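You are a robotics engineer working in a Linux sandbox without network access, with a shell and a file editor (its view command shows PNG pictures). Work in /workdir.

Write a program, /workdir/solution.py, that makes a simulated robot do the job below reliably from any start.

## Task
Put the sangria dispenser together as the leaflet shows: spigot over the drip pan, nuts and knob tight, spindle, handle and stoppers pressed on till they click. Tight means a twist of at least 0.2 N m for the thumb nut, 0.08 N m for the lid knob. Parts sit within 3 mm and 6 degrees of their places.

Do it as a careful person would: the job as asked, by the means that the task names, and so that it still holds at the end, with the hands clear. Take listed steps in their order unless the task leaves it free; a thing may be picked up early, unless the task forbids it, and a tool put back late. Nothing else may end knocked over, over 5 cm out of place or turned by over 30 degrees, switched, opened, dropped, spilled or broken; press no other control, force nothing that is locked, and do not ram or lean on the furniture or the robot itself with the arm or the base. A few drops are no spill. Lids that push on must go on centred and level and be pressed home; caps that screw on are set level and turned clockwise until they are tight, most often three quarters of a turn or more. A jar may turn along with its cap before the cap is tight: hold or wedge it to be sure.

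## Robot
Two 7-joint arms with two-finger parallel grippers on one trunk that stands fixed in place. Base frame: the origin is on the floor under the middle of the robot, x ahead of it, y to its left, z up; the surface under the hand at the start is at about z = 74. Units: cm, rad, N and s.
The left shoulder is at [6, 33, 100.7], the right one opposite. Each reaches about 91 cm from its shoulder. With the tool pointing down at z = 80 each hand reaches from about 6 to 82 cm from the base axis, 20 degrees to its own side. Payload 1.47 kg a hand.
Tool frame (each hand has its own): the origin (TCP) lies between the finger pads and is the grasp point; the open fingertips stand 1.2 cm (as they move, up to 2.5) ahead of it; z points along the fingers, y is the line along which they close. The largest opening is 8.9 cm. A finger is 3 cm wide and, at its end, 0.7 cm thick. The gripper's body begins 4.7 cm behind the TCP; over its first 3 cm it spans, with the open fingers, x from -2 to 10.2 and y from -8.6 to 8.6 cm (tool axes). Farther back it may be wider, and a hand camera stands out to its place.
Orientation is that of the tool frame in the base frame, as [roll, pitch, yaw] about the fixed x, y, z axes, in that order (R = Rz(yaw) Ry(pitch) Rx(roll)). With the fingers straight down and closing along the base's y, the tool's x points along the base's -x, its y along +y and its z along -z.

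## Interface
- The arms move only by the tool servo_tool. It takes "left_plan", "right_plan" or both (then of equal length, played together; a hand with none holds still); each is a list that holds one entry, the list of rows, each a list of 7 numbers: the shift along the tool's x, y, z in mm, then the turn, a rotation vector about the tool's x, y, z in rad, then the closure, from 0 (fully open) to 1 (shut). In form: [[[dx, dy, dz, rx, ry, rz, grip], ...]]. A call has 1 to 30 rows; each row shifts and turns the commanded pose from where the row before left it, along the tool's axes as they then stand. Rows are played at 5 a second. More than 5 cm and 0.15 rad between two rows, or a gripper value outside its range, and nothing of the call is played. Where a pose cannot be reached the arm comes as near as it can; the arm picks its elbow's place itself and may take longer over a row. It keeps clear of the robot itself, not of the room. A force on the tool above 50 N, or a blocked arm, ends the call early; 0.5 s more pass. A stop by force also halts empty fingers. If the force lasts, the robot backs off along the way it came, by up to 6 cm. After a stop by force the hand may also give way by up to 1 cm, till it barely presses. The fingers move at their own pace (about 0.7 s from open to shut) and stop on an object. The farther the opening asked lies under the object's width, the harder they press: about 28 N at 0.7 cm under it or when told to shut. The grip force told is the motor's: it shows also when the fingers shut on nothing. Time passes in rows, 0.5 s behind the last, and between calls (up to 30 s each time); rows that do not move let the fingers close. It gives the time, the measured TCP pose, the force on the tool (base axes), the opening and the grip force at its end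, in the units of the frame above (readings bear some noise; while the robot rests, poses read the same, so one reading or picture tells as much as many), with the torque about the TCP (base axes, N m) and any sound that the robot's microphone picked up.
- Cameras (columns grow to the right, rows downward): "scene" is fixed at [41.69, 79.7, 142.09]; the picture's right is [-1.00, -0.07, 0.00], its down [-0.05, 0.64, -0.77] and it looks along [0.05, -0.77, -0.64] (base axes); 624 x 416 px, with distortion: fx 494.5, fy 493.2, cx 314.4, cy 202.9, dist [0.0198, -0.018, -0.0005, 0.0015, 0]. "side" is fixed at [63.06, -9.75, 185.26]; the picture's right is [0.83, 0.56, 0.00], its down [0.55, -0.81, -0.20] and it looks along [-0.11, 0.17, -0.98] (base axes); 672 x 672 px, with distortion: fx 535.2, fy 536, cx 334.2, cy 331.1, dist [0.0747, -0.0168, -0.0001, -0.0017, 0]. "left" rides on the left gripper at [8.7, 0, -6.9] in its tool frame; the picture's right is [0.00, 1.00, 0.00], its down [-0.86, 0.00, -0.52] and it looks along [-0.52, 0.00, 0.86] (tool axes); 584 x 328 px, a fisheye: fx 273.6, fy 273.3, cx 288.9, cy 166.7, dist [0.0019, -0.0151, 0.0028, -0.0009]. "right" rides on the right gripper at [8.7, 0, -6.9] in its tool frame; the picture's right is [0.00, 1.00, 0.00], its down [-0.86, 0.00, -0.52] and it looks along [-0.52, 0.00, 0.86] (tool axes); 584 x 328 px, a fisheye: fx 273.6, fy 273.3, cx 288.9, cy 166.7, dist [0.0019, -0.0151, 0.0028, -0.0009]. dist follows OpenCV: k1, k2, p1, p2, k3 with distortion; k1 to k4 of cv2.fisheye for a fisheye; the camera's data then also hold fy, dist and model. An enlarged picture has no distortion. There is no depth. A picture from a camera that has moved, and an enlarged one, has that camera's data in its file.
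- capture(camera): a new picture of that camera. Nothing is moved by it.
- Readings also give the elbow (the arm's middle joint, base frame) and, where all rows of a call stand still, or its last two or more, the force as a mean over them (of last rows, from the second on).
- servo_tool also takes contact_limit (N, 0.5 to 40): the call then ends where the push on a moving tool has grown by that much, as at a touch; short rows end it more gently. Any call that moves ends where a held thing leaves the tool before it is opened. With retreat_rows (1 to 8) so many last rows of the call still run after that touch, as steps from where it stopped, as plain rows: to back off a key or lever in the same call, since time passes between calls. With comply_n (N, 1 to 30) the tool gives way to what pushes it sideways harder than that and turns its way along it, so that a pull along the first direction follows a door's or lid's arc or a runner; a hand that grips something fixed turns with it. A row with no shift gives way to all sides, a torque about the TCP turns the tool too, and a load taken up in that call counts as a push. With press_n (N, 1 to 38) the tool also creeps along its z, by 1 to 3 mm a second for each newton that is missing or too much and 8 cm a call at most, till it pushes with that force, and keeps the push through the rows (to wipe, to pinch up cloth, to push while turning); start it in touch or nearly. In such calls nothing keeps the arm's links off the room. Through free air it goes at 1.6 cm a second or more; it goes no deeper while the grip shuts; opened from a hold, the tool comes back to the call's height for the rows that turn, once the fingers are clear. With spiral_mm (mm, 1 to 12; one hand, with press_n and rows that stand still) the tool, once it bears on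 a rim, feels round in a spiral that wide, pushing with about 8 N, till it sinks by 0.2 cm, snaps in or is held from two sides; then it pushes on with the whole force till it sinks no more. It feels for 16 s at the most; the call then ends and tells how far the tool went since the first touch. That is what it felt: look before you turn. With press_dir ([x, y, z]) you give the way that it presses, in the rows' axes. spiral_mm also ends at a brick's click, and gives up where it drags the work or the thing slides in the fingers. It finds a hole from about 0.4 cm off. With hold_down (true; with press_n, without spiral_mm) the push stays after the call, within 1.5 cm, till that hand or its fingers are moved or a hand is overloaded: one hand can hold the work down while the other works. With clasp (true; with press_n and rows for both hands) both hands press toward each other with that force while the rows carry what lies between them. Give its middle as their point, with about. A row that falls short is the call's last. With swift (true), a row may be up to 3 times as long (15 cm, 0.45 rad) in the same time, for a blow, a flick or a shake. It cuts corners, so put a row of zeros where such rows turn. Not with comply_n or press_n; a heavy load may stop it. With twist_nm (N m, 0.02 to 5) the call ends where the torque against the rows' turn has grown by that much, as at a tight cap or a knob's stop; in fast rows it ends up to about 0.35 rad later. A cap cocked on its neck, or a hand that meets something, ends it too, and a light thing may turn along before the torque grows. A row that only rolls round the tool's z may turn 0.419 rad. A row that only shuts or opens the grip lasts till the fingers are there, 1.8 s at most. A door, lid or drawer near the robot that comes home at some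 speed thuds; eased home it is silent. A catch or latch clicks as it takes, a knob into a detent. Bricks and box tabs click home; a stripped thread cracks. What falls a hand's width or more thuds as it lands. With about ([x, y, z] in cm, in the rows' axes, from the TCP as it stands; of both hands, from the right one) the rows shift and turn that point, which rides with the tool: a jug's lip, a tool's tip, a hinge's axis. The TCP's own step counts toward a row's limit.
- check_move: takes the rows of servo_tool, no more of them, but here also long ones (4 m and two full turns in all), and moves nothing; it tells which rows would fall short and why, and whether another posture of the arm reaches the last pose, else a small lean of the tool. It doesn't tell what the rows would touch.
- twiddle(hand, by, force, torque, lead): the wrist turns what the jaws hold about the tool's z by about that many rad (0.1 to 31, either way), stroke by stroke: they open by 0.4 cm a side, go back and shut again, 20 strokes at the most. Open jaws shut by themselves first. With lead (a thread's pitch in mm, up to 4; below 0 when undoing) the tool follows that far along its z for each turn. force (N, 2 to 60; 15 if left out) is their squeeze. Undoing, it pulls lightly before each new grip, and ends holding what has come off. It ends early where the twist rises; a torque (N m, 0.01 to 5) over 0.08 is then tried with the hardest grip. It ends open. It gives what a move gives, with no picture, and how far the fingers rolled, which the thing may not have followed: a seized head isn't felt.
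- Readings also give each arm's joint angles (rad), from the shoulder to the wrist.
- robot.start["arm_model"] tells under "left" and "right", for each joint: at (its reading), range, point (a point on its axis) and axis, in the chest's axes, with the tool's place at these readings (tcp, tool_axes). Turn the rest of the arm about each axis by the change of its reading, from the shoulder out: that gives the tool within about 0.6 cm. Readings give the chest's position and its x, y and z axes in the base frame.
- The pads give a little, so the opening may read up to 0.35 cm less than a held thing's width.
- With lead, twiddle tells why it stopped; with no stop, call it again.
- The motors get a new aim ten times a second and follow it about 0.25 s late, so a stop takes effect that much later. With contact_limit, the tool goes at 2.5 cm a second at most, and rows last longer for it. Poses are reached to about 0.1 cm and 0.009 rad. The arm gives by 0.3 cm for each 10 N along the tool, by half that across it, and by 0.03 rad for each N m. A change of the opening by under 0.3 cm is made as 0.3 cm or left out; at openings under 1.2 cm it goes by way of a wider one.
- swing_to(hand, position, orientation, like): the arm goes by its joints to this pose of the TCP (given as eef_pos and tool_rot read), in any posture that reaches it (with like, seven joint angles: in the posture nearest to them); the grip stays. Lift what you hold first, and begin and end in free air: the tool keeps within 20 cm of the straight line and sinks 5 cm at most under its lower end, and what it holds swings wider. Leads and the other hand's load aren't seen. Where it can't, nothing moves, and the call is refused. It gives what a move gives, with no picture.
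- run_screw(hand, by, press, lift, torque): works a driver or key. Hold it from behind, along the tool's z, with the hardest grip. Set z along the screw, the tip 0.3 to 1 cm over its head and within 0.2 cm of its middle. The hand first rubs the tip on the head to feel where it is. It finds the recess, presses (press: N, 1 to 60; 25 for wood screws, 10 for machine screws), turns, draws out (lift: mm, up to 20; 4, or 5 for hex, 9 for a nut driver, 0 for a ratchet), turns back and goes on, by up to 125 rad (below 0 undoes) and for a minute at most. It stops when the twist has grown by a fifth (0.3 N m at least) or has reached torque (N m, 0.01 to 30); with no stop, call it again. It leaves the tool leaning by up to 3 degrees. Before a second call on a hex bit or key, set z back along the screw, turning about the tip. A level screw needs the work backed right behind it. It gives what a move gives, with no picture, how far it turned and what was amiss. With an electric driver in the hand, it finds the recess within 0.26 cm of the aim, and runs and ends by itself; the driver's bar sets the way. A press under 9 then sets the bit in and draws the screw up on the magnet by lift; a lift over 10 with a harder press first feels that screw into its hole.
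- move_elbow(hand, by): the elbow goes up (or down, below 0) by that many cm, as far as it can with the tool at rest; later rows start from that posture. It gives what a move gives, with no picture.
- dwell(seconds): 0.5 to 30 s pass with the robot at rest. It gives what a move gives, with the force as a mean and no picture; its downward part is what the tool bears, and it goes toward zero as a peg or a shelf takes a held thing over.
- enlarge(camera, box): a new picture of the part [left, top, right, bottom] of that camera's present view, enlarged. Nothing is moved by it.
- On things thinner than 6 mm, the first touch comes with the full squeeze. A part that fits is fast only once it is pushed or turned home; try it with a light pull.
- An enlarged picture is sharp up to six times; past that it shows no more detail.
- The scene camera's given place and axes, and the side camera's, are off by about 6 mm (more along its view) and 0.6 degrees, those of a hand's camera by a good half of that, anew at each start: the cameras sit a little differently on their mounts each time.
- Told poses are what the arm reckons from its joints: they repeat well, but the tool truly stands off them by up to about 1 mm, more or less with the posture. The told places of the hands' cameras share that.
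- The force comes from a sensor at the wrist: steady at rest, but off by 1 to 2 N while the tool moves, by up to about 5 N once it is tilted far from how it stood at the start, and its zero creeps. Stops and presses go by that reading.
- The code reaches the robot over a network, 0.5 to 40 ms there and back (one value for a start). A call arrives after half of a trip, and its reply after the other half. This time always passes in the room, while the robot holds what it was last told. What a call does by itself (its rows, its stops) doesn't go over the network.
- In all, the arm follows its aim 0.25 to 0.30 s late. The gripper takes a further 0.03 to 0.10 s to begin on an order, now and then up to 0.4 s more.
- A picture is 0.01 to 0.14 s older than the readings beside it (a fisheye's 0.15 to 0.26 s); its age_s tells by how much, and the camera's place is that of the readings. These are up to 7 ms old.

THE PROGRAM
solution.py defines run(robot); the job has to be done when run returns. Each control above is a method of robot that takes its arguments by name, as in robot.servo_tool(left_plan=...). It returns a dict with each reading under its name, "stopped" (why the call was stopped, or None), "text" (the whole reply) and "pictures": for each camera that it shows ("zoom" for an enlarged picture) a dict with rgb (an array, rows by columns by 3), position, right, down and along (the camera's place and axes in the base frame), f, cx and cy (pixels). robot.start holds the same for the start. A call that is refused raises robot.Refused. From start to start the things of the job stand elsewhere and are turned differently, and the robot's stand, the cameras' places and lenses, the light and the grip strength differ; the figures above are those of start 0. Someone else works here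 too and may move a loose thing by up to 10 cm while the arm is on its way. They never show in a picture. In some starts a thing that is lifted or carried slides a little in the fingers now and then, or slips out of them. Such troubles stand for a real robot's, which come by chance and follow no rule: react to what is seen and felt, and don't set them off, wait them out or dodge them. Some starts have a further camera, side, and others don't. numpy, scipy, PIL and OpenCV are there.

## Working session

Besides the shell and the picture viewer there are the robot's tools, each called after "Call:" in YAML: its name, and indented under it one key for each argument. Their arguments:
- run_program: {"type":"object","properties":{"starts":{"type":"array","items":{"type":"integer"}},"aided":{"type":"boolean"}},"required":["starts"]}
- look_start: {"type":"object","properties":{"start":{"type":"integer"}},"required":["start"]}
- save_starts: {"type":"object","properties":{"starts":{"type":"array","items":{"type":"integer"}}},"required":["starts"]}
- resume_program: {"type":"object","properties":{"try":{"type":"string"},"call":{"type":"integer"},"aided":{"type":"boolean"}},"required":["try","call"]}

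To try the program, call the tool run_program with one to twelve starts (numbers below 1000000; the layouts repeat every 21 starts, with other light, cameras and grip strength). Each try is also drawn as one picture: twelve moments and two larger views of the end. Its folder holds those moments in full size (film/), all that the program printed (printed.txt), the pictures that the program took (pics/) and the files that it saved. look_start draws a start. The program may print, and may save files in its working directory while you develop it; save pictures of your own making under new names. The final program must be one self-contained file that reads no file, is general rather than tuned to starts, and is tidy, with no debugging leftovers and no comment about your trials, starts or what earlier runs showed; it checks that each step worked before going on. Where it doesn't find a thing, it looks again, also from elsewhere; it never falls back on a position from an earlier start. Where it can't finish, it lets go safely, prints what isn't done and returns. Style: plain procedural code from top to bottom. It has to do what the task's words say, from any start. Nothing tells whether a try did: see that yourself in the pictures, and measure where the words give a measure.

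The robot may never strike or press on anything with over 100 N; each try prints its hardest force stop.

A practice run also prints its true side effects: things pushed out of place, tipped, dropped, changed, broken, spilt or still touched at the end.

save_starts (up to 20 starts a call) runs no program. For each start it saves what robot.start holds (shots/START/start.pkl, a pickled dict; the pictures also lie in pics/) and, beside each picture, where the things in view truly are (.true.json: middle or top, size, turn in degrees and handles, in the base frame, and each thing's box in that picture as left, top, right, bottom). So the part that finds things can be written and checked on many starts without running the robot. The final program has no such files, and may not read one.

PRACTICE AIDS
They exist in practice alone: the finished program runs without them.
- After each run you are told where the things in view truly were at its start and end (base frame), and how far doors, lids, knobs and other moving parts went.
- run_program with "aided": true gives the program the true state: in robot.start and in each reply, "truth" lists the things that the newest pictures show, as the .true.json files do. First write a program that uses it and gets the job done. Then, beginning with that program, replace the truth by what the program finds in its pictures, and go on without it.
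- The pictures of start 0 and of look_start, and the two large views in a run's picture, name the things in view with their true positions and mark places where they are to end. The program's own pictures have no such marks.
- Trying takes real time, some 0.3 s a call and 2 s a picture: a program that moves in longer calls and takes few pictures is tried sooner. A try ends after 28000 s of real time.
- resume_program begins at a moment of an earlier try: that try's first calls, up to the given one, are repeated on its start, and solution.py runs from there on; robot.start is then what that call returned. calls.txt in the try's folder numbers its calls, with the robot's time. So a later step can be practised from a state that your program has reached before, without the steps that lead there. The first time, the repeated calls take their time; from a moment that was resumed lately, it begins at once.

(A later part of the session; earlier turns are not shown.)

```bash
cd /workdir && cat src/f_move.py src/g_survey.py
```

```text
# ---------------------------------------------------------------- moving and looking

def call(name, **arguments):
    """Makes a call and keeps its readings. A held part goes along with its hand."""
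    reply = getattr(state["robot"], name)(**arguments)
    state["read"].update(reply, pictures=reply.get("pictures", {}))
    state["heard"] += reply["text"].count("heard: snap") + reply["text"].count("heard: click")
    trace(name, arguments, reply)  # DEV
    for hand in HANDS:
        held = state[hand]["held"]
        if held:
            move_part(held["part"], tool_pose(hand) @ held["pose"])
            if reading(hand, "width") < max(0.5 * held["width"], held["width"] - 0.8):
                state[hand]["held"], held["part"]["lost"] = None, True
                raise Trouble(f"the {held['part']['kind']} slipped out of the fingers")
    return reply


def reading(hand, name):
    return np.array(state["read"][f"{hand}_{name}"], float)


def tool_pose(hand):
    return frame(reading(hand, "eef_pos"), Rotation.from_euler("xyz", reading(hand, "tool_rot")).as_rotvec())


def other(hand):
    return HANDS[hand == "left"]


def family(part):
    """A part and all that is mounted on it."""
    return [part] + [member for child in state["parts"] if child["on"] is part for member in family(child)]


def without(parts, left_out):
    return [part for part in parts if not any(part is one for one in left_out)]


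def move_part(part, pose):
    change = pose @ inverse(part["pose"])
    for member in family(part):
        member["pose"] = change @ member["pose"]


def carried(hand):
    return family(state[hand]["held"]["part"]) if state[hand]["held"] else []


def known_parts(*left_out):
    return without([part for part in state["parts"] if not part["lost"]], left_out)


def obstacles(*left_out):
    return state["room"] + solids_of(known_parts(*left_out))


def robot_balls(hand, joints, width):
    tools = links(hand, joints)[1]
    return np.concatenate([placed_balls(tools, np.vstack([finger_balls(width), body_balls(width)])),
                           arm_balls(hand, joints)], -2)


def whole_arm(hand, joints):
    """Balls around all of an arm and the trunk, as the other arm has to keep clear of them."""
    trunk = [(0, 0, z, 8) for z in range(90, 150, 10)]
    return np.vstack([robot_balls(hand, joints, reading(hand, "width")) + [0, 0, 0, 1], shoulder_balls(hand, joints), trunk])


def load_balls(hand):
    """Points on what a hand carries, in the tool's frame."""
    points = apply(inverse(tool_pose(hand)), part_points(carried(hand))) if carried(hand) else np.zeros((0, 3))
    return at_height(points, 0)


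def clearance(hand, joints, other_arm):
    """How far an arm and its load keep from everything else, in each of many postures."""
    balls = np.concatenate([robot_balls(hand, joints, reading(hand, "width")),
                            placed_balls(links(hand, joints)[1], load_balls(hand))], 1)
    return np.minimum(gap(balls, obstacles(*carried(hand))), gap_between(balls, other_arm))


def swing(hand, goal):
    """Goes straight to a posture, in as many swings as keep the tool near their chords."""
    start = reading(hand, "joint angles")
    ends = links(hand, np.linspace(start, goal, 3))[1][:, :3, 3]
    sag = ends[:, 2].min() < ends[::2, 2].min() - 3
    for joints in np.linspace(start, goal, 2 + int(sag or np.linalg.norm(ends[1] - ends[::2].mean(0)) > 14))[1:]:
        tool = links(hand, joints)[1]
        try:
            reply = call("swing_to", hand=hand, position=tool[:3, 3].tolist(), like=joints.tolist(),
                         orientation=Rotation.from_matrix(tool[:3, :3]).as_euler("xyz").tolist())
        except state["robot"].Refused:
            log("swing refused", hand, start, joints)  # DEV
            move(hand, *links(hand, np.linspace(reading(hand, "joint angles"), joints, 12))[1][1:])
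            continue
        if reply["stopped"]:
            raise Trouble(f"a swing was stopped: {reply['stopped']}")


def route(hand, goal):
    """The quickest clear way to a posture: straight, or by raised postures. None if there is none."""
    start = reading(hand, "joint angles")
    other_arm = whole_arm(other(hand), reading(other(hand), "joint angles"))
    raising = np.array([0, -1, 0, 0, 0, 1, 0])
    stops = [start, goal] + [end + by * raising for end in (start, goal) for by in (0.1, 0.25, 0.5)]
    stops += [np.r_[end[0], state[hand]["home"][1:6], end[6]] for end in (start, goal)]
    room = clearance(hand, np.array(stops), other_arm)
    ways = [[0, *a, *b, 1] for a in ([], [2], [3], [4], [8]) for b in ([], [5], [6], [7], [9])]
    ways.sort(key=lambda way: sum(0.7 + np.abs(stops[a] - stops[b]).max() for a, b in zip(way, way[1:])))
    clear = {}
    for way in ways:
        for a, b in zip(way, way[1:]):
            if (a, b) not in clear:
                steps = np.linspace(stops[a], stops[b], 3 + int(np.abs(stops[a] - stops[b]).max() / 0.025))
                tools = links(hand, steps)[1][:, :3, 3]
                needed = np.full(len(steps), 2.5)
                for end in {a, b} & {0, 1}:
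                    apart = np.linalg.norm(tools - links(hand, stops[end])[1][:3, 3], axis=1)
                    needed = np.minimum(needed, min(room[end] - 0.2, 1.5) + 0.15 * apart)
                clear[a, b] = (clearance(hand, steps, other_arm) > needed).all()
            if not clear[a, b]:
                break
        else:
            return [stops[i] for i in way[1:]]
    return None


def travel(hand, goal, alone=True):
    """Takes an arm through free air to a posture, the other arm out of its way first."""
    if alone:
        park(other(hand))
    if np.abs(goal - reading(hand, "joint angles")).max() < 0.01:
        return
    stops = route(hand, goal)
    if stops is None:
        raise Trouble(f"the {hand} arm has no clear way")
    for joints in stops:
        swing(hand, joints)


def park(hand):
    if np.linalg.norm((tool_pose(hand) - links(hand, state[hand]["home"])[1])[:3, 3]) > 2:
        travel(hand, state[hand]["home"], alone=False)


def play(hand, rows, **options):
    """Plays rows on one hand. Only a stop that the options ask for is no trouble."""
    for first in range(0, len(rows), 30):
        plan = [[*map(float, row), state[hand]["grip"]] for row in rows[first:first + 30]]
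        reply = call("servo_tool", **{hand + "_plan": [plan]}, **options)
        if reply["stopped"] and not options:
            raise Trouble(f"a move was stopped: {reply['stopped']}")
        if reply["stopped"]:
            break
    return reply


def move(hand, *poses, step=4.0, turn=0.14, **options):
    """Takes the tool through some poses on straight lines. Tells whether a touch or a twist ended it."""
    rows, last = [], tool_pose(hand)
    for pose in poses:
        change = inverse(last) @ pose
        shift, swivel = change[:3, 3], rotvec(change)
        count = int(max(np.linalg.norm(shift) / step, np.linalg.norm(swivel) / turn)) + 1
        rows += [np.r_[10 * shift @ frame(turn=swivel * i / count)[:3, :3], swivel] / count for i in range(count)]
        last = pose
    stopped = play(hand, rows, **options)["stopped"]
    if not stopped and not options and np.linalg.norm((tool_pose(hand) - last)[:3, 3]) > 1:
        raise Trouble(f"the {hand} arm fell short")
    return bool(stopped)


def settle(hand, pose):
    """Brings the tool as near to a pose as it gets."""
    for _ in range(3):
        miss = inverse(tool_pose(hand)) @ pose
        if np.linalg.norm(miss[:3, 3]) < 0.04 and np.linalg.norm(rotvec(miss)) < 0.004:
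            break
        move(hand, pose)


def set_opening(hand, width):
    state[hand]["grip"] = float(np.clip(1 - width / OPEN, 0, 1))
    play(hand, np.zeros((1, 6)))


def snap(hand, box):
    view = make_view(hand, call("enlarge", camera=hand, box=[int(edge) for edge in box])["pictures"]["zoom"])
    view["blinds"] = finger_solids(tool_pose(hand), reading(hand, "width"))
    return view


def look(hand, point, radius):
    """An enlarged view of what lies around a point, from where the hand is."""
    if "zoom" not in state["read"].get("pictures", ()):
        call("dwell", seconds=0.5)
    lens = state[hand]["lens"]
    local = apply(inverse(tool_pose(hand) @ CAMERA), point)
    pixel = [lens["cx"], lens["cy"]] + lens["f"] * np.arccos(unit(local)[2]) * unit(local[:2])
    half = int(np.clip(lens["f"] * np.arctan(radius / np.linalg.norm(local)), 50, 150))
    pixel = np.clip(np.rint(pixel), half, np.array(lens["rgb"].shape[1::-1]) - half)
    return snap(hand, np.r_[pixel - half, pixel + half])


def viewpoints(hand, point, far, seen):
    """Postures that have a point in clear sight from so far away, best first, with their costs and tool poses."""
    leans = np.repeat([-0.1, 0.2, 0.45, 0.7, 0.95, 1.2], 16)
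    tools = np.array([pointing(i * np.pi / 8, lean) for i, lean in enumerate(leans)])
    sight = (tools @ CAMERA @ frame(turn=(0.2, 0, 0)))[:, :3, 2]
    tools = shifted(tools, point - far * sight - (tools @ CAMERA)[:, :3, 3])
    joints, room = solve(hand, tools)
    solids = solids_of(known_parts(*seen, *carried(hand)))
    rays = point - sight[:, None] * np.linspace(3, far, 30)[:, None]
    cost = np.arccos(-sight[:, 2]) + 0.08 * np.abs(joints - reading(hand, "joint angles")).max(1)
    cost += 2 * (1 - distance(rays, solids, 2.0).min(1) / 2)
    fits = (room > 0.1) & (clearance(hand, joints, whole_arm(other(hand), state[other(hand)]["home"])) > 2.5)
    return [(cost[i], hand, joints[i], tools[i]) for i in np.argsort(cost) if fits[i]]


def look_around(point, radius, count, hands=HANDS, seen=(), unlike=()):
    """Views of a place from several sides."""
    far = np.clip(18 + 2 * radius, 24, 45)
    options = [option for hand in hands for option in viewpoints(hand, point, far, seen)]
    views = []
    for _ in range(min(count, len(options))):
        taken = [unit(camera(view)[:3, 3] - point) for view in [*unlike, *views]]
        costs = [cost + sum(3 * max(0, 0.6 - np.linalg.norm(unit((tool @ CAMERA)[:3, 3] - point) - way)) for way in taken)
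                 + 0.5 * (bool(views) and hand != views[-1]["hand"]) for cost, hand, _, tool in options]
        _, hand, joints, _ = options.pop(int(np.argmin(costs)))
        travel(hand, joints)
        views.append(look(hand, point, radius))
    return views


# ---------------------------------------------------------------- knowing where things are

LOOSE = ["shelf", "lid", "basket", "leg", "leg", "leg", "leg", "blue stopper", "red stopper", "ice tube", "pan",
         "nut", "nut", "nut", "nut", "knob", "grate", "handle", "jar", "spindle"]


def named(kind):
    return [part for part in state["parts"] if part["kind"] == kind]


def extent(part):
    """The middle of a part and the radius of a ball around it."""
    points = part_points([part])
    middle = (points.min(0) + points.max(0)) / 2
    return middle, np.linalg.norm(points - middle, axis=1).max()


def table_area(point=None, reach=0.0):
    """The table's top, or its part around a point, as (x0, x1, y0, y1)."""
    middle = state["table"][0]["pose"][:2, 3]
    low, high = middle - [32.3, 41.4], middle + [27, 41.4]
    if point is not None:
        low, high = np.clip(point[:2] - reach, low, high - 1), np.clip(point[:2] + reach, low + 1, high)
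    return np.array([low[0], high[0], low[1], high[1]])


def overview():
    """Views of the whole table, from high above it."""
    views = []
    for x, lean in ((46, 0.1), (55, 0.6)):
        for hand, y in zip(HANDS, (22, -22)):
            travel(hand, solve(hand, shifted(pointing(0, lean), [x, y, 118]))[0][0], alone=False)
            call("dwell", seconds=0.5)
            views += [snap(hand, [left, 0, left + 250, 250]) for left in (55, 275)]
    return views


def find_fixture(kind, views, area):
    found = search(kind, views, state["parts"], area)
    if not found:
        raise Trouble(f"the {kind} is not to be seen")
    return new_part(kind, found[0][1])


def survey():
    """Finds the table and the base, fits the cameras' mounts on the base, then finds the loose parts."""
    floor = (np.eye(4), slab(0, TABLE, 300, 300))
    state.update(parts=[], table=[], room=[floor, (np.eye(4), slab(TABLE, TABLE + 17, 300, 300))])
    views = overview()
    state["table"] = [find_fixture("table", views, np.array([40, 85, -25, 25]))]
    table = state["table"][0]["pose"]
    for kind in ("leaflet", "base"):
        state["parts"].append(find_fixture(kind, views, table_area()))
    base = named("base")[0]
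    poses = []
    for hand in HANDS:
        views += look_around(base["pose"][:3, 3] + 3 * UP, 12, 4, [hand], [base])
        fitted = dict(base)
        if np.median(calibrate(hand, fitted, [view for view in views if view["hand"] == hand])) > 0.15:
            raise Trouble(f"the {hand} camera's views of the base do not agree")
        poses.append(fitted["pose"])
        log("calib", hand, fitted["pose"][:3, 3], yaw_of(fitted["pose"]), state[hand]["mount"])  # DEV
    base["pose"] = frame((*np.mean(poses, axis=0)[:2, 3], TABLE), (0, 0, yaw_of(sum(poses))))
    doubtful = []
    for kind in LOOSE:
        found = search(kind, views, known_parts(), table_area())
        part = new_part(kind, found[0][1] if found else np.eye(4))
        part["lost"] = not found or found[0][0] < 0.2
        log("found", kind, [(np.round(f[1][:2, 3], 1).tolist(), round(float(f[0]), 2), round(f[2], 2)) for f in found[:3]])  # DEV
        state["parts"].append(part)
        if part["lost"] or found[0][0] < 0.45 or abs(part["pose"][2, 2]) < 0.9:
            doubtful.append(part)
    state["room"] = [floor, (table, slab(0, 150, 20, 300, x=53))]
    state["room"] += [(table, slab(0, 10, 33, 50, y=side * 97)) for side in (-1, 1)]
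    state["views"] = views  # DEV
    for part in doubtful:
        locate(part, views)


def confirm(part, pose, rests):
    """Looks closely at a likely place of a part, and notes the part's pose if it is there."""
    others = known_parts(*family(part))
    middle, radius = extent(new_part(part["kind"], pose))
    state["parts"].append(new_part(part["kind"], pose))
    try:
        views = look_around(middle, radius + 2.5, 2, seen=state["parts"][-1:])
    finally:
        state["parts"].pop()
    found = search(part["kind"], views, others, table_area(middle, 4), rests) if views else []
    log("confirm", part["kind"], pose[:2, 3], len(views), [(np.round(f[1][:2, 3], 1).tolist(), np.round(f[1][:2, 2], 1).tolist(), round(float(f[0]), 2), round(f[2], 2)) for f in found[:3]])  # DEV
    if found and found[0][0] > 0.27 and found[0][2] > 0.38:
        move_part(part, found[0][1])
        part["lost"] = False
    return not part["lost"]


def locate(part, views=None):
    """Finds a loose part: in the views at hand or around its last place, then anywhere on the table."""
    kind, last = part["kind"], extent(part)[0]
    part["lost"] = True
    rests = KINDS[kind].get("rests", [STANDING])
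    tried = []
    for attempt in range(3):
        area = table_area()
        if attempt == 0 and views:
            shown, ways = views, rests[:1]
        elif attempt == 0:
            shown, ways, area = look_around(np.r_[last[:2], TABLE + 2], 16, 2), rests, table_area(last, 16)
        elif attempt == 1:
            shown, ways = overview(), rests
        else:
            shown = [view for x in np.linspace(*area[:2], 5)[1::2] for y in np.linspace(*area[2:], 7)[1::2]
                     for view in look_around(np.array([x, y, TABLE]), 20, 1)]
        for _, pose, _ in search(kind, shown, known_parts(*family(part)), area, ways)[:3] if shown else []:
            if all(np.linalg.norm(pose[:3, 3] - place) > 3 for place in tried):
                if confirm(part, pose, ways):
                    return
                tried.append(pose[:3, 3])
    raise Trouble(f"the {kind} is not to be found")
```

```bash
cd /workdir && cat src/h_plan.py src/y_steps.py
```

```text
# ---------------------------------------------------------------- planning grasps

def grip(low, width, lean, x=0.0, y=0.0, headings=(0,), spare=2.0):
    """Where fingers take an upright part: how low their tips go, how far the tool may lean, how much wider they come."""
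    return [dict(at=(x, y, low), heading=heading, width=width, lean=lean, spare=spare) for heading in headings]


ACROSS = (np.pi / 2, -np.pi / 2)
GRIPS = {
    "leg": grip(6.2, 2.6, 1.1),
    "shelf": grip(0.25, 3.05, 0.3, x=6.95, headings=ACROSS),
    "nut": grip(0.35, 2.75, 0.9),
    "grate": grip(0.85, 4.8, 0.1, headings=ACROSS[:1]) + grip(0.25, 4.8, 0.9, headings=ACROSS[:1]),
    "pan": grip(0.3, 5.6, 0.9, headings=ACROSS[:1]),
    "pan with grate": grip(0.3, 5.6, 0.7, headings=ACROSS[:1])
    + grip(1.0, 3.85, 0.25, y=3.29, headings=(0, np.pi), spare=0.9),
    "jar": [one for a in np.arange(16) * np.pi / 8
            for one in grip(12.6, 0.6, 0.4, 5.9 * np.cos(a), 5.9 * np.sin(a), a + np.array(ACROSS), spare=2.4)],
    "spindle": grip(1.85, 2.4, 0.3),
    "handle": grip(1.7, 1.95, 0.6),
    "ice tube": grip(10.95, 4.4, 0.7) + grip(8.5, 4.4, 1.2),
    "basket": grip(10.95, 4.4, 0.7) + grip(8.5, 4.4, 1.2),
    "blue stopper": grip(0.95, 4.4, 0.9),
    "red stopper": grip(0.95, 4.4, 0.9),
    "knob": grip(1.5, 3.15, 0.9),
    "lid": grip(1.95, 0.8, 1.0),
    "lid with knob": grip(3.3, 3.15, 0.9),
}
BACK = 8.0  # how far from a grasp the tool stops to look, and withdraws to


def fingertips(point, heading, lean, width, corner):
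    """The tool's pose with its fingertips at a point, which lies so far along their edge."""
    return frame(point) @ pointing(heading, lean) @ frame((-corner, 0, -tip(width)))


def reaching(low, heading, lean, width):
    """The tool's pose with the lowest corner of its fingertips as deep as a point, and near it."""
    corner = -np.clip(3 * lean, -1, 1)
    return fingertips(low + UP * (1.5 - abs(corner)) * abs(np.sin(lean)), heading, lean, width, corner)


def grasps(part):
    """The ways to take a part as it lies, each with the tool's pose in the part's frame."""
    name = " with ".join(member["kind"] for member in family(part))
    found = []
    for one in GRIPS[name]:
        if part["pose"][2, 2] > 0.9:
            leans = [lean for lean in (0, 0.08, 0.16, 0.25, 0.35, 0.45, 0.6, 0.75, 0.9, 1.0, 1.1, 1.2) if lean <= one["lean"]]
            for lean in sorted({*leans, *np.negative(leans)}):
                pose = reaching(np.array(one["at"]), one["heading"], lean, one["width"])
                found.append(dict(one, pose=pose, cost=abs(lean) * (1 + 0.3 * (lean < 0))))
            continue
        height = apply(part["pose"], one["at"])[2] - TABLE
        for tilt in np.arange(-0.9, 1.1, 0.15):
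            for side in (1, -1):
                lean = side * (np.arccos(part["pose"][2, 2]) - tilt)
                corner = side * np.sign(tilt) * np.clip(1.5 - (height - 0.25) / max(abs(np.sin(tilt)), 0.01), 0, 1.2)
                pose = fingertips(one["at"], one["heading"], lean, one["width"], corner)
                found.append(dict(one, pose=pose, cost=0.5 * (tilt ** 2 + lean ** 2)))
    return found


def symmetries(part, pose):
    """The turns about a part's axis that leave it the same. On its side, those that keep the jaws level."""
    count = KINDS[part["kind"]]["fold"] or 24
    if abs(pose[2, 2]) < 0.9:
        return np.array([spin(np.arctan2(pose[2, 1], pose[2, 0]) + angle) for angle in (0, np.pi)])
    return np.array([spin(2 * np.pi * i / count) for i in range(count)])


def rate(hand, ways, width, solids, own=(), other_arm=None):
    """The cost of each of many ways (rows of tool poses), and the posture in which it begins.

    The fingers have to keep clear of the solids, and the rest of the arm of those of own as well.
    """
    cost, first = np.full(len(ways), np.inf), np.zeros((len(ways), 7))
    wrists = apply(ways, [0, 0, -24.7]) - state[hand]["points"][0]
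    index = np.flatnonzero((np.linalg.norm(wrists, axis=-1).max(1) < 72.5) & (ways[..., 2, 2].max(1) < -0.3))
    if other_arm is None:
        other_arm = whole_arm(other(hand), state[other(hand)]["home"])
    fingers = placed_balls(ways[index], finger_balls(width))
    fingers = gap(fingers, solids[1:]).min(1) * ((fingers[..., 2] - fingers[..., 3]).min((1, 2)) > TABLE + 0.12)
    index, fingers = index[fingers > 0.08], fingers[fingers > 0.08]
    body = placed_balls(ways[index], body_balls(width))
    body = np.minimum(gap(body, solids), np.minimum(gap(body, own) + 1, gap_between(body, other_arm))).min(1)
    index, extra = index[body > 0.2], (0.15 / (fingers + 0.1) + 0.3 / (np.abs(body) + 0.1))[body > 0.2]
    joints, least = None, np.ones(len(index))
    for k in range(ways.shape[1]):
        joints, room = solve(hand, ways[index, k], joints)
        arm = arm_balls(hand, joints)
        fits = (room > 0.08) & (np.abs(joints[:, 6]) < 2.85)
        fits &= np.minimum(gap(arm, solids), gap_between(arm, other_arm)) > 0
        if k == 0:
            first[index] = joints
        index, extra, joints, least = index[fits], extra[fits], joints[fits], np.minimum(least, room)[fits]
    cost[index] = extra + 0.06 / least + 0.04 * np.abs(first[index, 6])
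    return cost, first


def rate_grasps(hand, options, ways_of, spare, solids, own_of):
    """For each grasp, the best of its ways: (cost, index, first posture)."""
    best = [None] * len(options)
    for width in {one["width"] + spare(one) for one in options}:
        chosen = [i for i, one in enumerate(options) if one["width"] + spare(one) == width]
        ways = np.array([ways_of(options[i]) for i in chosen])
        cost, joints = rate(hand, ways.reshape(-1, *ways.shape[2:]), min(width, OPEN), solids, own_of)
        for i, costs, postures in zip(chosen, cost.reshape(len(chosen), -1), joints.reshape(len(chosen), -1, 7)):
            best[i] = costs.min(), costs.argmin(), postures[costs.argmin()]
    return best


def backed(tools, by):
    return tools @ frame((0, 0, -by))


def picks(hand, part, options):
    """For each grasp, the best way to take a part off the table with it."""
    turns = part["pose"] @ symmetries(part, part["pose"])

    def ways_of(one):
        tools = turns @ one["pose"]
        return np.stack([backed(tools, by) for by in (BACK, 4, 2, 0)] + [shifted(tools, 4 * UP)], 1)

    return rate_grasps(hand, options, ways_of, lambda one: one["spare"], obstacles(*family(part)), solids_of([part]))


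def goal_pose(goal):
    return goal["on"]["pose"] @ goal["at"] if goal["on"] else goal["at"]


def way_down(hand, goal, tilt, heights):
    """A part's poses at some heights above a goal. High up, its top may be tilted toward the shoulder."""
    seat = goal_pose(goal)
    axis = np.cross(UP, unit((state[hand]["points"][0] - seat[:3, 3]) * [1, 1, 0]))
    return np.array([frame(seat[:3, 3] + height * UP, axis * tilt * np.clip((height - 4) / 12, 0, 1))
                     @ shifted(seat, -seat[:3, 3]) for height in heights])


def places(hand, part, options, goal, tilt=0.0):
    """For each grasp, the best way to put a part in its place with it."""
    down = way_down(hand, goal, tilt, np.linspace(goal["lift"], goal["short"], 2 + int(goal["lift"] / 2.5)))
    turns = symmetries(part, down[-1])
    sweep = [down[-1] @ spin(-angle) for angle in (0.5, 1.0, 1.5) if goal["twist"]]

    def ways_of(one):
        tools = np.array([*down, *sweep]) @ (turns @ one["pose"])[:, None]
        tools = np.concatenate([tools, *[backed(tools[:, -1:], by) for by in (2, 4, BACK)]], 1)
        return tools if -tools[0, -1, 2, 2] > np.cos(goal["lean"] + 0.03) else shifted(tools, 1000 * UP)

    return rate_grasps(hand, options, ways_of, lambda one: 0.8, obstacles(*family(part)), [])


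def cheapest(jobs):
    return min((job for job in jobs if job and np.isfinite(job["cost"])), key=lambda job: job["cost"], default=None)


def placing(hand, part, options, goal):
    """For each grasp, the best way to put a part in its place with it."""
    ways = [[dict(cost=cost + tilt, tilt=tilt, above=joints, turn=symmetries(part, goal_pose(goal))[turn])
             for cost, turn, joints in places(hand, part, options, goal, tilt)]
            for tilt in ((0.0, 0.2, 0.4) if goal["lift"] > 15 else (0.0,))]
    return [min(tilted, key=lambda way: way["cost"]) for tilted in zip(*ways)]


def plan(part, goal=None):
    """The best way to take a part and put it in its place in one go, or None. With no goal, just to take it."""
    options, jobs = grasps(part), []
    for hand in HANDS:
        useful = [(one, pick) for one, pick in zip(options, picks(hand, part, options)) if np.isfinite(pick[0])]
        ways = placing(hand, part, [one for one, _ in useful], goal) if goal else [dict(cost=0, turn=np.eye(4))] * len(useful)
        for (one, (cost, turn, joints)), way in zip(useful, ways):
            turn = symmetries(part, part["pose"])[turn]
            jobs.append(dict(one | way, part=part, goal=goal, hand=hand, joints=joints, pose=turn @ one["pose"],
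                             turn=way["turn"] @ inverse(turn), cost=cost + one["cost"] + way["cost"]))
    return cheapest(jobs)


def new_goal(kind, on, at, entry=0.0, lift=None, short=0.0, lean=1.2, force=5.0, twist=0.0, click=0.0):
    """A place for a kind of part, on another part or on the table.

    The part comes down from lift above its place, first meets the other one at entry, and is let down to within
    short of it with force. The tool leans by lean at the most. From there the part is screwed till the twist
    is reached, or pressed with up to click N.
    """
    return dict(kind=kind, on=on, at=at, entry=entry, lift=lift or entry + 1.8, short=short, lean=lean, force=force,
                twist=twist, click=click, part=None)


def free_spots(part):
    """Places on the table with room for a part and the fingers, the handiest first."""
    x0, x1, y0, y1 = table_area()
    radius = np.linalg.norm(apply(inverse(part["pose"]), part_points([part]))[:, :2], axis=1).max()
    radius = max(radius, 2.0 if part["pose"][2, 2] > 0.9 else 2 * extent(part)[1])
    grid = np.dstack(np.meshgrid(np.arange(x0 + radius + 1.5, x1, 2.0), np.arange(y0 + radius + 1.5, y1 - radius - 1.5, 2.0)))
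    grid = at_height(grid.reshape(-1, 2), TABLE + 1)
    filled = [(pose, [*shape[:7], 0, 0]) for pose, shape in obstacles(*family(part))[1:]]
    room = np.min([distance(grid + z * UP, filled, 30.0) + z / 3 for z in (0, 3, 12)], axis=0) - radius
    reach = np.array([np.linalg.norm((grid - state[hand]["points"][0])[:, :2], axis=1) for hand in HANDS])
    cost = 6 / np.clip(room, 0.1, 8) + np.maximum(reach.max(0) - 60, 0) / 15 + np.abs(reach.min(0) - 42).clip(8) / 10
    spots = []
    for i in np.argsort(cost):
        if room[i] > 1.5 and all(np.linalg.norm(grid[i, :2] - spot) > 7 for spot in spots):
            spots.append(grid[i, :2])
    return spots[:14]


def table_goals(part):
    """Ways to set a part down on the table, the handiest first."""
    shape = KINDS[part["kind"]]
    rests = shape.get("rests", [STANDING])
    for rest in [rests[0]] + [rest for rest in rests[1:] if abs(rest[2, 2]) < 0.9 and part["pose"][2, 2] < 0.9]:
        span = 2 * np.pi / (shape["fold"] or 1) if shape["fold"] or abs(rest[2, 2]) < 0.9 else 0.1
        for spot in free_spots(part):
            for yaw in np.arange(0, span, np.pi / 4):
                yield new_goal(part["kind"], None, frame((*spot, TABLE), (0, 0, yaw)) @ rest, lift=3.0)


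def plan_move_aside(part, then):
    """A way to set a part down on the table at a place from which then finds a good plan, or None."""
    if not plan(part):
        return None
    pose, found = part["pose"], []
    for goal in table_goals(part):
        move_part(part, goal["at"])
        onward = then()
        move_part(part, pose)
        first = onward and plan(part, goal)
        if first:
            found.append(dict(first, cost=first["cost"] + 2 * onward["cost"]))
        if len(found) == 5:
            break
    return cheapest(found)


# ---------------------------------------------------------------- the job

def leaflet_steps():
    """The places of all parts, in the leaflet's order."""
    base, jar, pan, lid = (named(kind)[0] for kind in ("base", "jar", "pan", "lid"))
    rods = sorted(((STAND_X + x, y) for x, y in CORNERS), key=lambda rod: -apply(base["pose"], [*rod, 0])[0])
    steps = [new_goal("leg", base, frame((*rod, 1.8)), entry=12.5, force=8) for rod in rods]
    steps += [new_goal("shelf", base, frame((STAND_X, 0, 11.3)), entry=3.0, force=8)]
    steps += [new_goal("nut", base, frame((*rod, 12.7)), entry=1.6, short=1.45, lean=0.5, twist=0.3) for rod in rods]
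    steps += [new_goal("grate", pan, frame((0, 0, 0.2)), entry=1.4, short=0.7, force=3),
              new_goal("pan", base, frame((8.05, 0, 1.2)), entry=0.6),
              new_goal("jar", base, frame((STAND_X, 0, 11.9)), entry=0.8, lift=3.5, force=8),
              new_goal("spindle", jar, frame((SPIGOT_X, 0, 2.6)), entry=1.8, short=1.2, force=3, click=30),
              new_goal("handle", jar, frame((SPIGOT_X, 0, 5.23)), entry=1.0, short=0.3, force=3, click=30)]
    steps += [new_goal(kind, jar, frame((0, y, 1.3)), entry=0.75, lift=16.2, force=4)
              for kind, y in (("ice tube", -2.75), ("basket", 2.75))]
    steps += [new_goal(kind, named(tube)[0], frame((0, 0, 11.4)), entry=0.8, lift=4.8, short=0.3, click=38)
              for kind, tube in (("blue stopper", "ice tube"), ("red stopper", "basket"))]
    steps += [new_goal("knob", lid, frame((0, 0, 1.8)), entry=1.2, short=1.05, lean=0.15, twist=0.13),
              new_goal("lid", jar, frame((0, 0, 15.2)), entry=0.8, force=15)]
    return steps


def mount(part, goal):
    """Notes that a part is in its place."""
    move_part(part, goal_pose(goal))
    part.update(on=goal["on"], at=goal["at"])
    goal["part"] = part


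def loose(kind):
    return [part for part in named(kind) if part["on"] is None]


def best_plan(goal):
    """The best way to bring one of the loose parts of its kind to a goal in one go, or None."""
    return cheapest(plan(part, goal) for part in loose(goal["kind"]))


def access(goal):
    """The best way to put a part at a goal, wherever it lay; None if there is none."""
    part = loose(goal["kind"])[0]
    options = grasps(part)
    return cheapest(dict(cost=way["cost"] + one["cost"]) for hand in HANDS
                    for one, way in zip(options, placing(hand, part, options, goal)))


def move_neighbour(points, then):
    """A way to move aside a loose part near some points without which then finds a plan, or None."""
    parts = [part for part in known_parts() if part["on"] is None and part["kind"] in LOOSE]
    for part in sorted(parts, key=lambda part: cdist(part_points([part]), points).min())[:6]:
        pose = part["pose"]
        move_part(part, shifted(pose, -50 * UP))
        helps = then()
        move_part(part, pose)
        job = helps and plan_move_aside(part, then)
        if job:
            return job
    return None


def next_job(goal):
    """The next thing to do for a goal: to put its part there, or first to move that or another part."""
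    parts, host = loose(goal["kind"]), goal["on"]
    if not access(goal):
        movable = host["on"] is None and host["kind"] in LOOSE
        parts = [host] if movable else []
        then, places = (lambda: access(goal)), [goal_pose(goal)[:3, 3]]
    else:
        job = best_plan(goal)
        if job:
            return job
        then, places = (lambda: best_plan(goal)), [part["pose"][:3, 3] for part in parts]
    for part in parts:
        job = plan_move_aside(part, then)
        if job:
            return job
    job = move_neighbour(places, then) or parts and move_neighbour(
        [part["pose"][:3, 3] for part in parts], lambda: cheapest(plan(part) for part in parts))
    if not job:
        raise Trouble(f"there is no way to bring the {goal['kind']} to its place")
    return job


def foresee(steps, kind, question):
    """The answer to a question, asked as things will stand when the turn of a kind of part comes."""
    things = state["parts"] + steps
    saved = [dict(thing) for thing in things]
    for goal in steps:
        if kind in (goal["kind"], goal["on"]["kind"]):
            break
        if goal["part"] is None:
            mount(loose(goal["kind"])[0], goal)
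    answer = question()
    for thing, was in zip(things, saved):
        thing.update(was)
    return answer


def early_job(steps):
    """A way to move a part aside now that the growing dispenser would cut off later, or None."""
    for part in [part for part in known_parts() if part["on"] is None and part["kind"] in LOOSE]:
        later = foresee(steps, part["kind"], lambda: plan(part))
        now = (not later or later["cost"] > 1.6) and plan(part)
        if now and (not later or later["cost"] > now["cost"] + 0.7):
            goal = next(goal for goal in steps if goal["kind"] == part["kind"])
            job = plan_move_aside(part, lambda: foresee(steps, part["kind"], lambda: plan(part, goal) or None))
            if job:
                return job
    return None
```

```bash
cd /workdir && cat src/i_skills.py; cat tmp/p2.py; cat dev/mock.py
```

```text
# ---------------------------------------------------------------- taking and placing

SEEN = 0.25  # the share of a part's edges that a picture has to show


def look_at(hand, part):
    """Views that show as much of a part as the hand's camera can from where it is."""
    middle, radius = extent(part)
    sideways = radius * tool_pose(hand)[:3, 1]
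    return [look(hand, middle + share * sideways, radius + 2) for share in ((0,) if radius < 8.5 else (-0.5, 0.5))]


def refit(part, views, spread, pivot=None):
    """Corrects the pose of a part and of what is on it by some views. Tells whether they show it."""
    pose, quality = fit(family(part), views, known_parts(*family(part)), spread, pivot)
    log("refit", part["kind"], round(quality, 2), (pose - part["pose"])[:3, 3], rotvec(pose @ inverse(part["pose"])))  # DEV
    if quality > SEEN:
        move_part(part, pose)
    return quality > SEEN


def take(job):
    """Looks at a loose part once more, grips it and lifts it."""
    hand, part = job["hand"], job["part"]
    set_opening(hand, job["width"] + job["spare"])
    travel(hand, job["joints"])
    views = look_at(hand, part)
    part["lost"] = not all(refit(member, views, loose_spread(member["kind"], member["pose"], 0.3))
                           for member in family(part))
    if part["lost"]:
        raise Trouble(f"the {part['kind']} is not where it was")
    top = family(part)[-1]
    tool = top["pose"] @ inverse(top["at"]) @ job["pose"]
    touched = move(hand, backed(tool, 5), backed(tool, 1.2), step=1, contact_limit=4)
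    if not touched:
        settle(hand, backed(tool, 1.2))
        touched = move(hand, tool, step=0.3, contact_limit=4)
    if not touched:
        set_opening(hand, 0)
    log("take", part["kind"], hand, touched, reading(hand, "width"), job["width"], (inverse(tool) @ tool_pose(hand))[:3, 3])  # DEV
    if touched or abs(reading(hand, "width") + 0.1 - job["width"]) > 0.4:
        part["lost"] = True
        set_opening(hand, job["width"] + job["spare"])
        move(hand, backed(tool, BACK))
        raise Trouble(f"the fingers missed the {part['kind']}")
    pose = inverse(tool_pose(hand)) @ part["pose"]
    pose[1, 3] -= apply(pose, job["pose"][:3, 3])[1]
    state[hand]["held"] = dict(part=part, pose=pose, width=float(reading(hand, "width")))
    move(hand, shifted(tool, 4 * UP), step=1)


def aim(hand, goal):
    """Sees how the held part sits in the fingers, and where the part that is to take it stands."""
    held = state[hand]["held"]
    views = look_at(hand, held["part"])
    refit(held["part"], views, [0.25, 0.1, 0.25, 0.02, 0.04, 0.01], tool_pose(hand))
    held["pose"] = inverse(tool_pose(hand)) @ held["part"]["pose"]
    if goal["on"]:
        seat = goal_pose(goal)[:3, 3]
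        views.append(look(hand, seat, 12))
        refit(goal["on"], views, [0.2, 0.2, 0, 0, 0, 0.015 * bool(KINDS[goal["on"]["kind"]]["fold"])], frame(seat))


def height_over(part, goal):
    return (part["pose"] - goal_pose(goal))[2, 3]


def push_down(hand, force):
    """The options of a call that pushes straight down."""
    return dict(press_n=force, press_dir=(-UP @ tool_pose(hand)[:3, :3]).tolist())


def lower(job):
    """Lets the held part down to its goal, feeling for the way in where it catches. Tells whether it got there."""
    hand, part, goal = job["hand"], job["part"], job["goal"]
    heights = [goal["lift"]]
    while heights[-1] > goal["short"] - 0.2:
        heights.append(heights[-1] - (0.15 if min(abs(heights[-1] - goal[at]) for at in ("entry", "short")) < 0.7 else 0.5))
    heights = np.array(heights)
    tools = way_down(hand, goal, job["tilt"], heights) @ job["turn"] @ inverse(state[hand]["held"]["pose"])
    move(hand, tools[0])
    settle(hand, tools[0])
    move(hand, *tools[1:], contact_limit=goal["force"])
    for _ in range(2):
        log("lower", part["kind"], (part["pose"] - goal_pose(goal))[:3, 3], reading(hand, "wrist_force"))  # DEV
        if height_over(part, goal) < goal["short"] + 0.25 or goal["force"] < 4 or not goal["on"]:
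            break
        play(hand, np.zeros((3, 6)), spiral_mm=4, **push_down(hand, max(8, goal["force"])))
        rest = height_over(part, goal) - heights[heights < height_over(part, goal)]
        if len(rest) > 4:
            move(hand, *[shifted(tool_pose(hand), -depth * UP) for depth in rest], contact_limit=goal["force"])
    if height_over(part, goal) < goal["short"] + 0.25:
        return True
    move(hand, *tools[heights > height_over(part, goal) + 0.3][::-3], tools[0])
    return False


def loosen(hand):
    """Opens the fingers a little from what they hold."""
    held, state[hand]["held"] = state[hand]["held"], None
    set_opening(hand, held["width"] + 0.9)
    return held


def put(job):
    """Carries the held part to its goal, screws it on if it has a thread, and lets go."""
    hand, part, goal = job["hand"], job["part"], job["goal"]
    travel(hand, job["above"])
    goal["heard"] = state["heard"]
    for _ in range(3):
        aim(hand, goal)
        if lower(job):
            break
    else:
        raise Trouble(f"the {part['kind']} does not go into its place")
    if goal["twist"]:
        screw(hand, goal)
    loosen(hand)
    move(hand, backed(tool_pose(hand), 2), backed(tool_pose(hand), BACK))


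def set_down(hand):
    """Puts what a hand holds on a free spot of the table."""
    held = state[hand]["held"]
    for goal in table_goals(held["part"]):
        job = cheapest(placing(hand, held["part"], [dict(pose=inverse(held["pose"]), width=held["width"])], goal))
        if job:
            return put(dict(job, hand=hand, part=held["part"], goal=goal))
    raise Trouble(f"there is no room to set the {held['part']['kind']} down")


# ---------------------------------------------------------------- screwing and pressing

def around(axis, angle, tool):
    """The tool's pose, turned about an upright axis."""
    return frame(axis) @ spin(angle) @ frame(-axis) @ tool


def free_turn(hand, part, way):
    """How far the hand can go round a part, counterclockwise (1) or clockwise (-1)."""
    joints, other_arm = reading(hand, "joint angles"), whole_arm(other(hand), reading(other(hand), "joint angles"))
    solids, tool = obstacles(*family(part))[1:], tool_pose(hand)
    for angle in np.arange(0.2, 6, 0.2):
        joints, room = solve(hand, around(part["pose"][:3, 3], way * angle, tool), joints)
        balls = robot_balls(hand, joints, reading(hand, "width"))
        if room[0] < 0.06 or abs(joints[0, 6]) > 2.9 or min(gap(balls, solids)[0], gap_between(balls, other_arm)[0]) < 0.05:
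            break
    return angle - 0.2


def turn(hand, part, angle, pace, **options):
    """Turns the tool about a part's axis, by pace a row at the most. Tells how far it went, and whether it was stopped."""
    tool = tool_pose(hand)
    upright = tool[2, 2] < -0.999
    count = int(abs(angle) / min(pace, 0.41 if upright else 0.145)) + 1
    change = inverse(tool) @ around(part["pose"][:3, 3], angle / count, tool)
    row = np.r_[np.zeros(5), -angle / count] if upright else np.r_[10 * change[:3, 3], rotvec(change)]
    stopped = play(hand, [row] * count, **options)["stopped"]
    went = angle / 2 + wrap(rotvec(tool_pose(hand) @ inverse(tool))[2] - angle / 2)
    return abs(went), bool(stopped)


def screw(hand, goal):
    """Screws the held part down, stroke by stroke, till it stays tight."""
    part = state[hand]["held"]["part"]
    for _ in range(40):
        near = height_over(part, goal) < 0.25
        went, stopped = turn(hand, part, -free_turn(hand, part, -1), 0.15 if near else 0.41, twist_nm=goal["twist"],
                             **push_down(hand, 5 if goal["on"]["kind"] == "base" else 12))
        log("stroke", went, stopped, (part["pose"] - goal_pose(goal))[:3, 3], reading(hand, "wrist_force"), reading(hand, "torque"), reading(hand, "width"))  # DEV
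        if stopped and went < 0.5 and near:
            return
        held = loosen(hand)
        turn(hand, part, free_turn(hand, part, 1), 0.41)
        set_opening(hand, 0)
        state[hand]["held"] = dict(held, pose=inverse(tool_pose(hand)) @ part["pose"])
    raise Trouble(f"the {part['kind']} does not get tight")


def touches(hand, points, edge, solids, other_arm=None):
    """Ways to set the shut fingertips on one of some points, best first. Leaning ones use their edge if asked to."""
    poses = np.array([fingertips(point, heading, lean, 0, -1.5 * edge * np.sign(lean)) for point in points
                      for heading in np.arange(16) * np.pi / 8 for lean in (0, 0.1, -0.1, 0.2, -0.2, 0.3, -0.3, 0.45, -0.45)])
    cost, joints = rate(hand, np.stack([shifted(poses, by * UP) for by in (4, 2, 0)], 1), 0, solids, other_arm=other_arm)
    cost += 2 * np.arccos(np.minimum(-poses[:, 2, 2], 1))
    return [dict(hand=hand, cost=cost[i], joints=joints[i], pose=poses[i]) for i in np.argsort(cost) if np.isfinite(cost[i])]


def top_of(part):
    return apply(part["pose"], [0, 0, KINDS[part["kind"]]["solids"][-1][3]])


def plan_press(part):
    """How a hand is to press a part home and, for the spigot's parts, how the other one keeps the jar from tipping."""
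    jar = part["on"] if part["on"]["kind"] == "jar" else None
    pairs = []
    for hand in HANDS:
        for press in touches(hand, [top_of(part)], part["kind"] != "spindle", obstacles(part))[:12:3]:
            if jar:
                rim = apply(jar["pose"], [(5.95 * np.cos(a), 5.95 * np.sin(a), 16.9) for a in np.linspace(1.9, 4.38, 5)])
                hold = cheapest(touches(other(hand), rim, False, obstacles(), whole_arm(hand, press["joints"])))
                press = hold and dict(press, hold=hold, cost=press["cost"] + 0.5 * hold["cost"])
            pairs.append(press)
    if not any(pairs):
        raise Trouble(f"the {part['kind']} is out of reach")
    return cheapest(pairs)


def descend(hand, depth, force):
    """Goes slowly down till the tool pushes with a force. Tells whether it does."""
    return move(hand, shifted(tool_pose(hand), -depth * UP), step=0.15, contact_limit=force)


def press_home(goal):
    """Presses a part with the shut fingertips till it clicks."""
    part = goal["part"]
    for hand in HANDS:
        set_opening(hand, 0)
    press = plan_press(part)
    hand, hold, top = press["hand"], press.get("hold"), top_of(part)
    if hold:
        travel(hold["hand"], hold["joints"])
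    travel(hand, press["joints"], alone=not hold)
    try:
        if hold:
            move(hold["hand"], shifted(hold["pose"], 0.5 * UP))
            descend(hold["hand"], 2, 3)
            play(hold["hand"], np.zeros((8, 6)), hold_down=True, **push_down(hold["hand"], 15))
        pose = shifted(press["pose"], (goal["short"] + 0.6) * UP)
        move(hand, pose)
        settle(hand, pose)
        for share in (0.7, 0.85, 1):
            descend(hand, goal["short"] + 2.5, share * goal["click"])
            log("press", part["kind"], (tool_pose(hand) - press["pose"])[:3, 3], reading(hand, "wrist_force"), state["heard"], goal["heard"])  # DEV
            move(hand, shifted(press["pose"], 0.8 * UP))
            if state["heard"] > goal["heard"]:
                return
    finally:
        for one in filter(None, (press, hold)):
            move(one["hand"], shifted(one["pose"], 4 * UP))
    raise Trouble(f"the {part['kind']} does not click")
exec(open('dev/mock.py').read())
for n in map(int,sys.argv[1:]):
    restore(runof(n)+'/survey.pkl',n)
    for p in state['parts']:p['at']=np.eye(4)
    out=[];t0=time.time();steps=leaflet_steps();last=None
    try:
      for g in steps:
        if g['kind']!=last and g['kind'] in('leg','shelf','jar'):
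            for _ in range(6):
                t=time.time();j=early_job(steps)
                if not j:break
                move_part(j['part'],j['goal']['at']);out.append(f"<{j['part']['kind'][:5]} {j['cost']:.1f} {time.time()-t:.0f}s>")
        last=g['kind']
        for _ in range(5):
            t=time.time();j=next_job(g)
            if j['goal'] is g: mount(j['part'],g);out.append(f"{g['kind'][:4]}:{j['hand'][0]}{j['cost']:.1f}");break
            move_part(j['part'],j['goal']['at']);out.append(f"({j['part']['kind'][:5]} {time.time()-t:.0f}s)")
        if g['click']:
            for h in HANDS: state['read'][h+'_width']=0
            p=plan_press(g['part']);out.append(f"P{np.arccos(min(1,-p['pose'][2,2])):.1f}")
    except Trouble as e: out.append(str(e).upper())
    print(n,' '.join(out[0:]),round(time.time()-t0),flush=True)
exec(open('/workdir/dev/off.py').read())
def log(*a):
    if VERBOSE: print(*a)
def trace(*a): pass
def dump(*a): pass
VERBOSE=False
class Mock:
    class Refused(Exception): pass
    def __init__(s,n):
        s.start=pickle.load(open(f'/workdir/shots/{n%21}/start.pkl','rb'));s.r={k:v for k,v in s.start.items() if k!='pictures'};s.swings=0
    def put(s,h,q):
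        T=links(h,q)[1];s.r[h+'_joint angles']=list(q);s.r[h+'_eef_pos']=list(T[:3,3]);s.r[h+'_tool_rot']=list(Rotation.from_matrix(T[:3,:3]).as_euler('xyz'))
    def swing_to(s,hand,position,orientation,like):
        s.r['clock']+=0.7+np.abs(np.array(like)-s.r[hand+'_joint angles']).max()/0.89;s.put(hand,np.array(like));s.swings+=1;return dict(s.r)
    def dwell(s,seconds): return dict(s.r)
def boot(n):
    robot=Mock(n);state.clear();state.update(robot=robot,read=dict(robot.start));read_arms(robot.start)
    for hand, y in zip(HANDS, (48, -48)):
        state[hand]["home"] = solve(hand, shifted(pointing(0, 0.1), [30, y, 114]))[0][0]
    return robot
def restore(f,n):
    robot=Mock(n);state.clear();state.update(pickle.load(open(f,'rb')));state['robot']=robot;robot.r=dict(state['read']);return robot
def shots(run):
    """call number -> view, from a run's trace"""
    out={};fs=sorted(glob.glob(run+'/pics/*_zoom.png'),key=lambda f:int(os.path.basename(f).split('_')[0]))
    n=sum(l.split()[2]=='enlar' for l in open(run+'/trace.txt'));fs=fs[-n:]
    for l in open(run+'/trace.txt'):
        t=l.split()
        if t[2]=='enlar':
            f=fs[len(out)]
            out[int(t[0])]=(f,'left' if t[3]=='l' else 'right',float(l.split(' w')[-1].split()[0]))
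    return out
def confirms(run,kind):
    sh=shots(run);res=[]
    for l in open(run+'/log.txt'):
        if ' confirm '+kind in l:
            c=int(l.split()[0].split('/')[1]);res.append([loadv(*sh[k]) for k in sorted(k for k in sh if k<=c)[-2:]])
    return res
def crop(v,p,size=300,r=None,draw=True):
    m,rad=extent(p);c=project(v,m[None])[0];h=int((r or rad*1.25)*v['f']/np.linalg.norm(camera(v)[:3,3]-m));c=np.clip(c,h,583-h).astype(int)
    return overlay(v,[p] if draw else [],size/(2*h),[c[0]-h,c[1]-h,c[0]+h,c[1]+h])[:size,:size]
def runof(n): return f'runs/013_start{n}' if n in (0,1,3,6,7,8,9) else f'runs/018_start{n}' if n in (14,16,17,18,19) else f'runs/015_start{n}'
def survey_views(n,count=16):
    sh=shots(runof(n));return [loadv(*sh[k]) for k in sorted(sh)[:count]]
```

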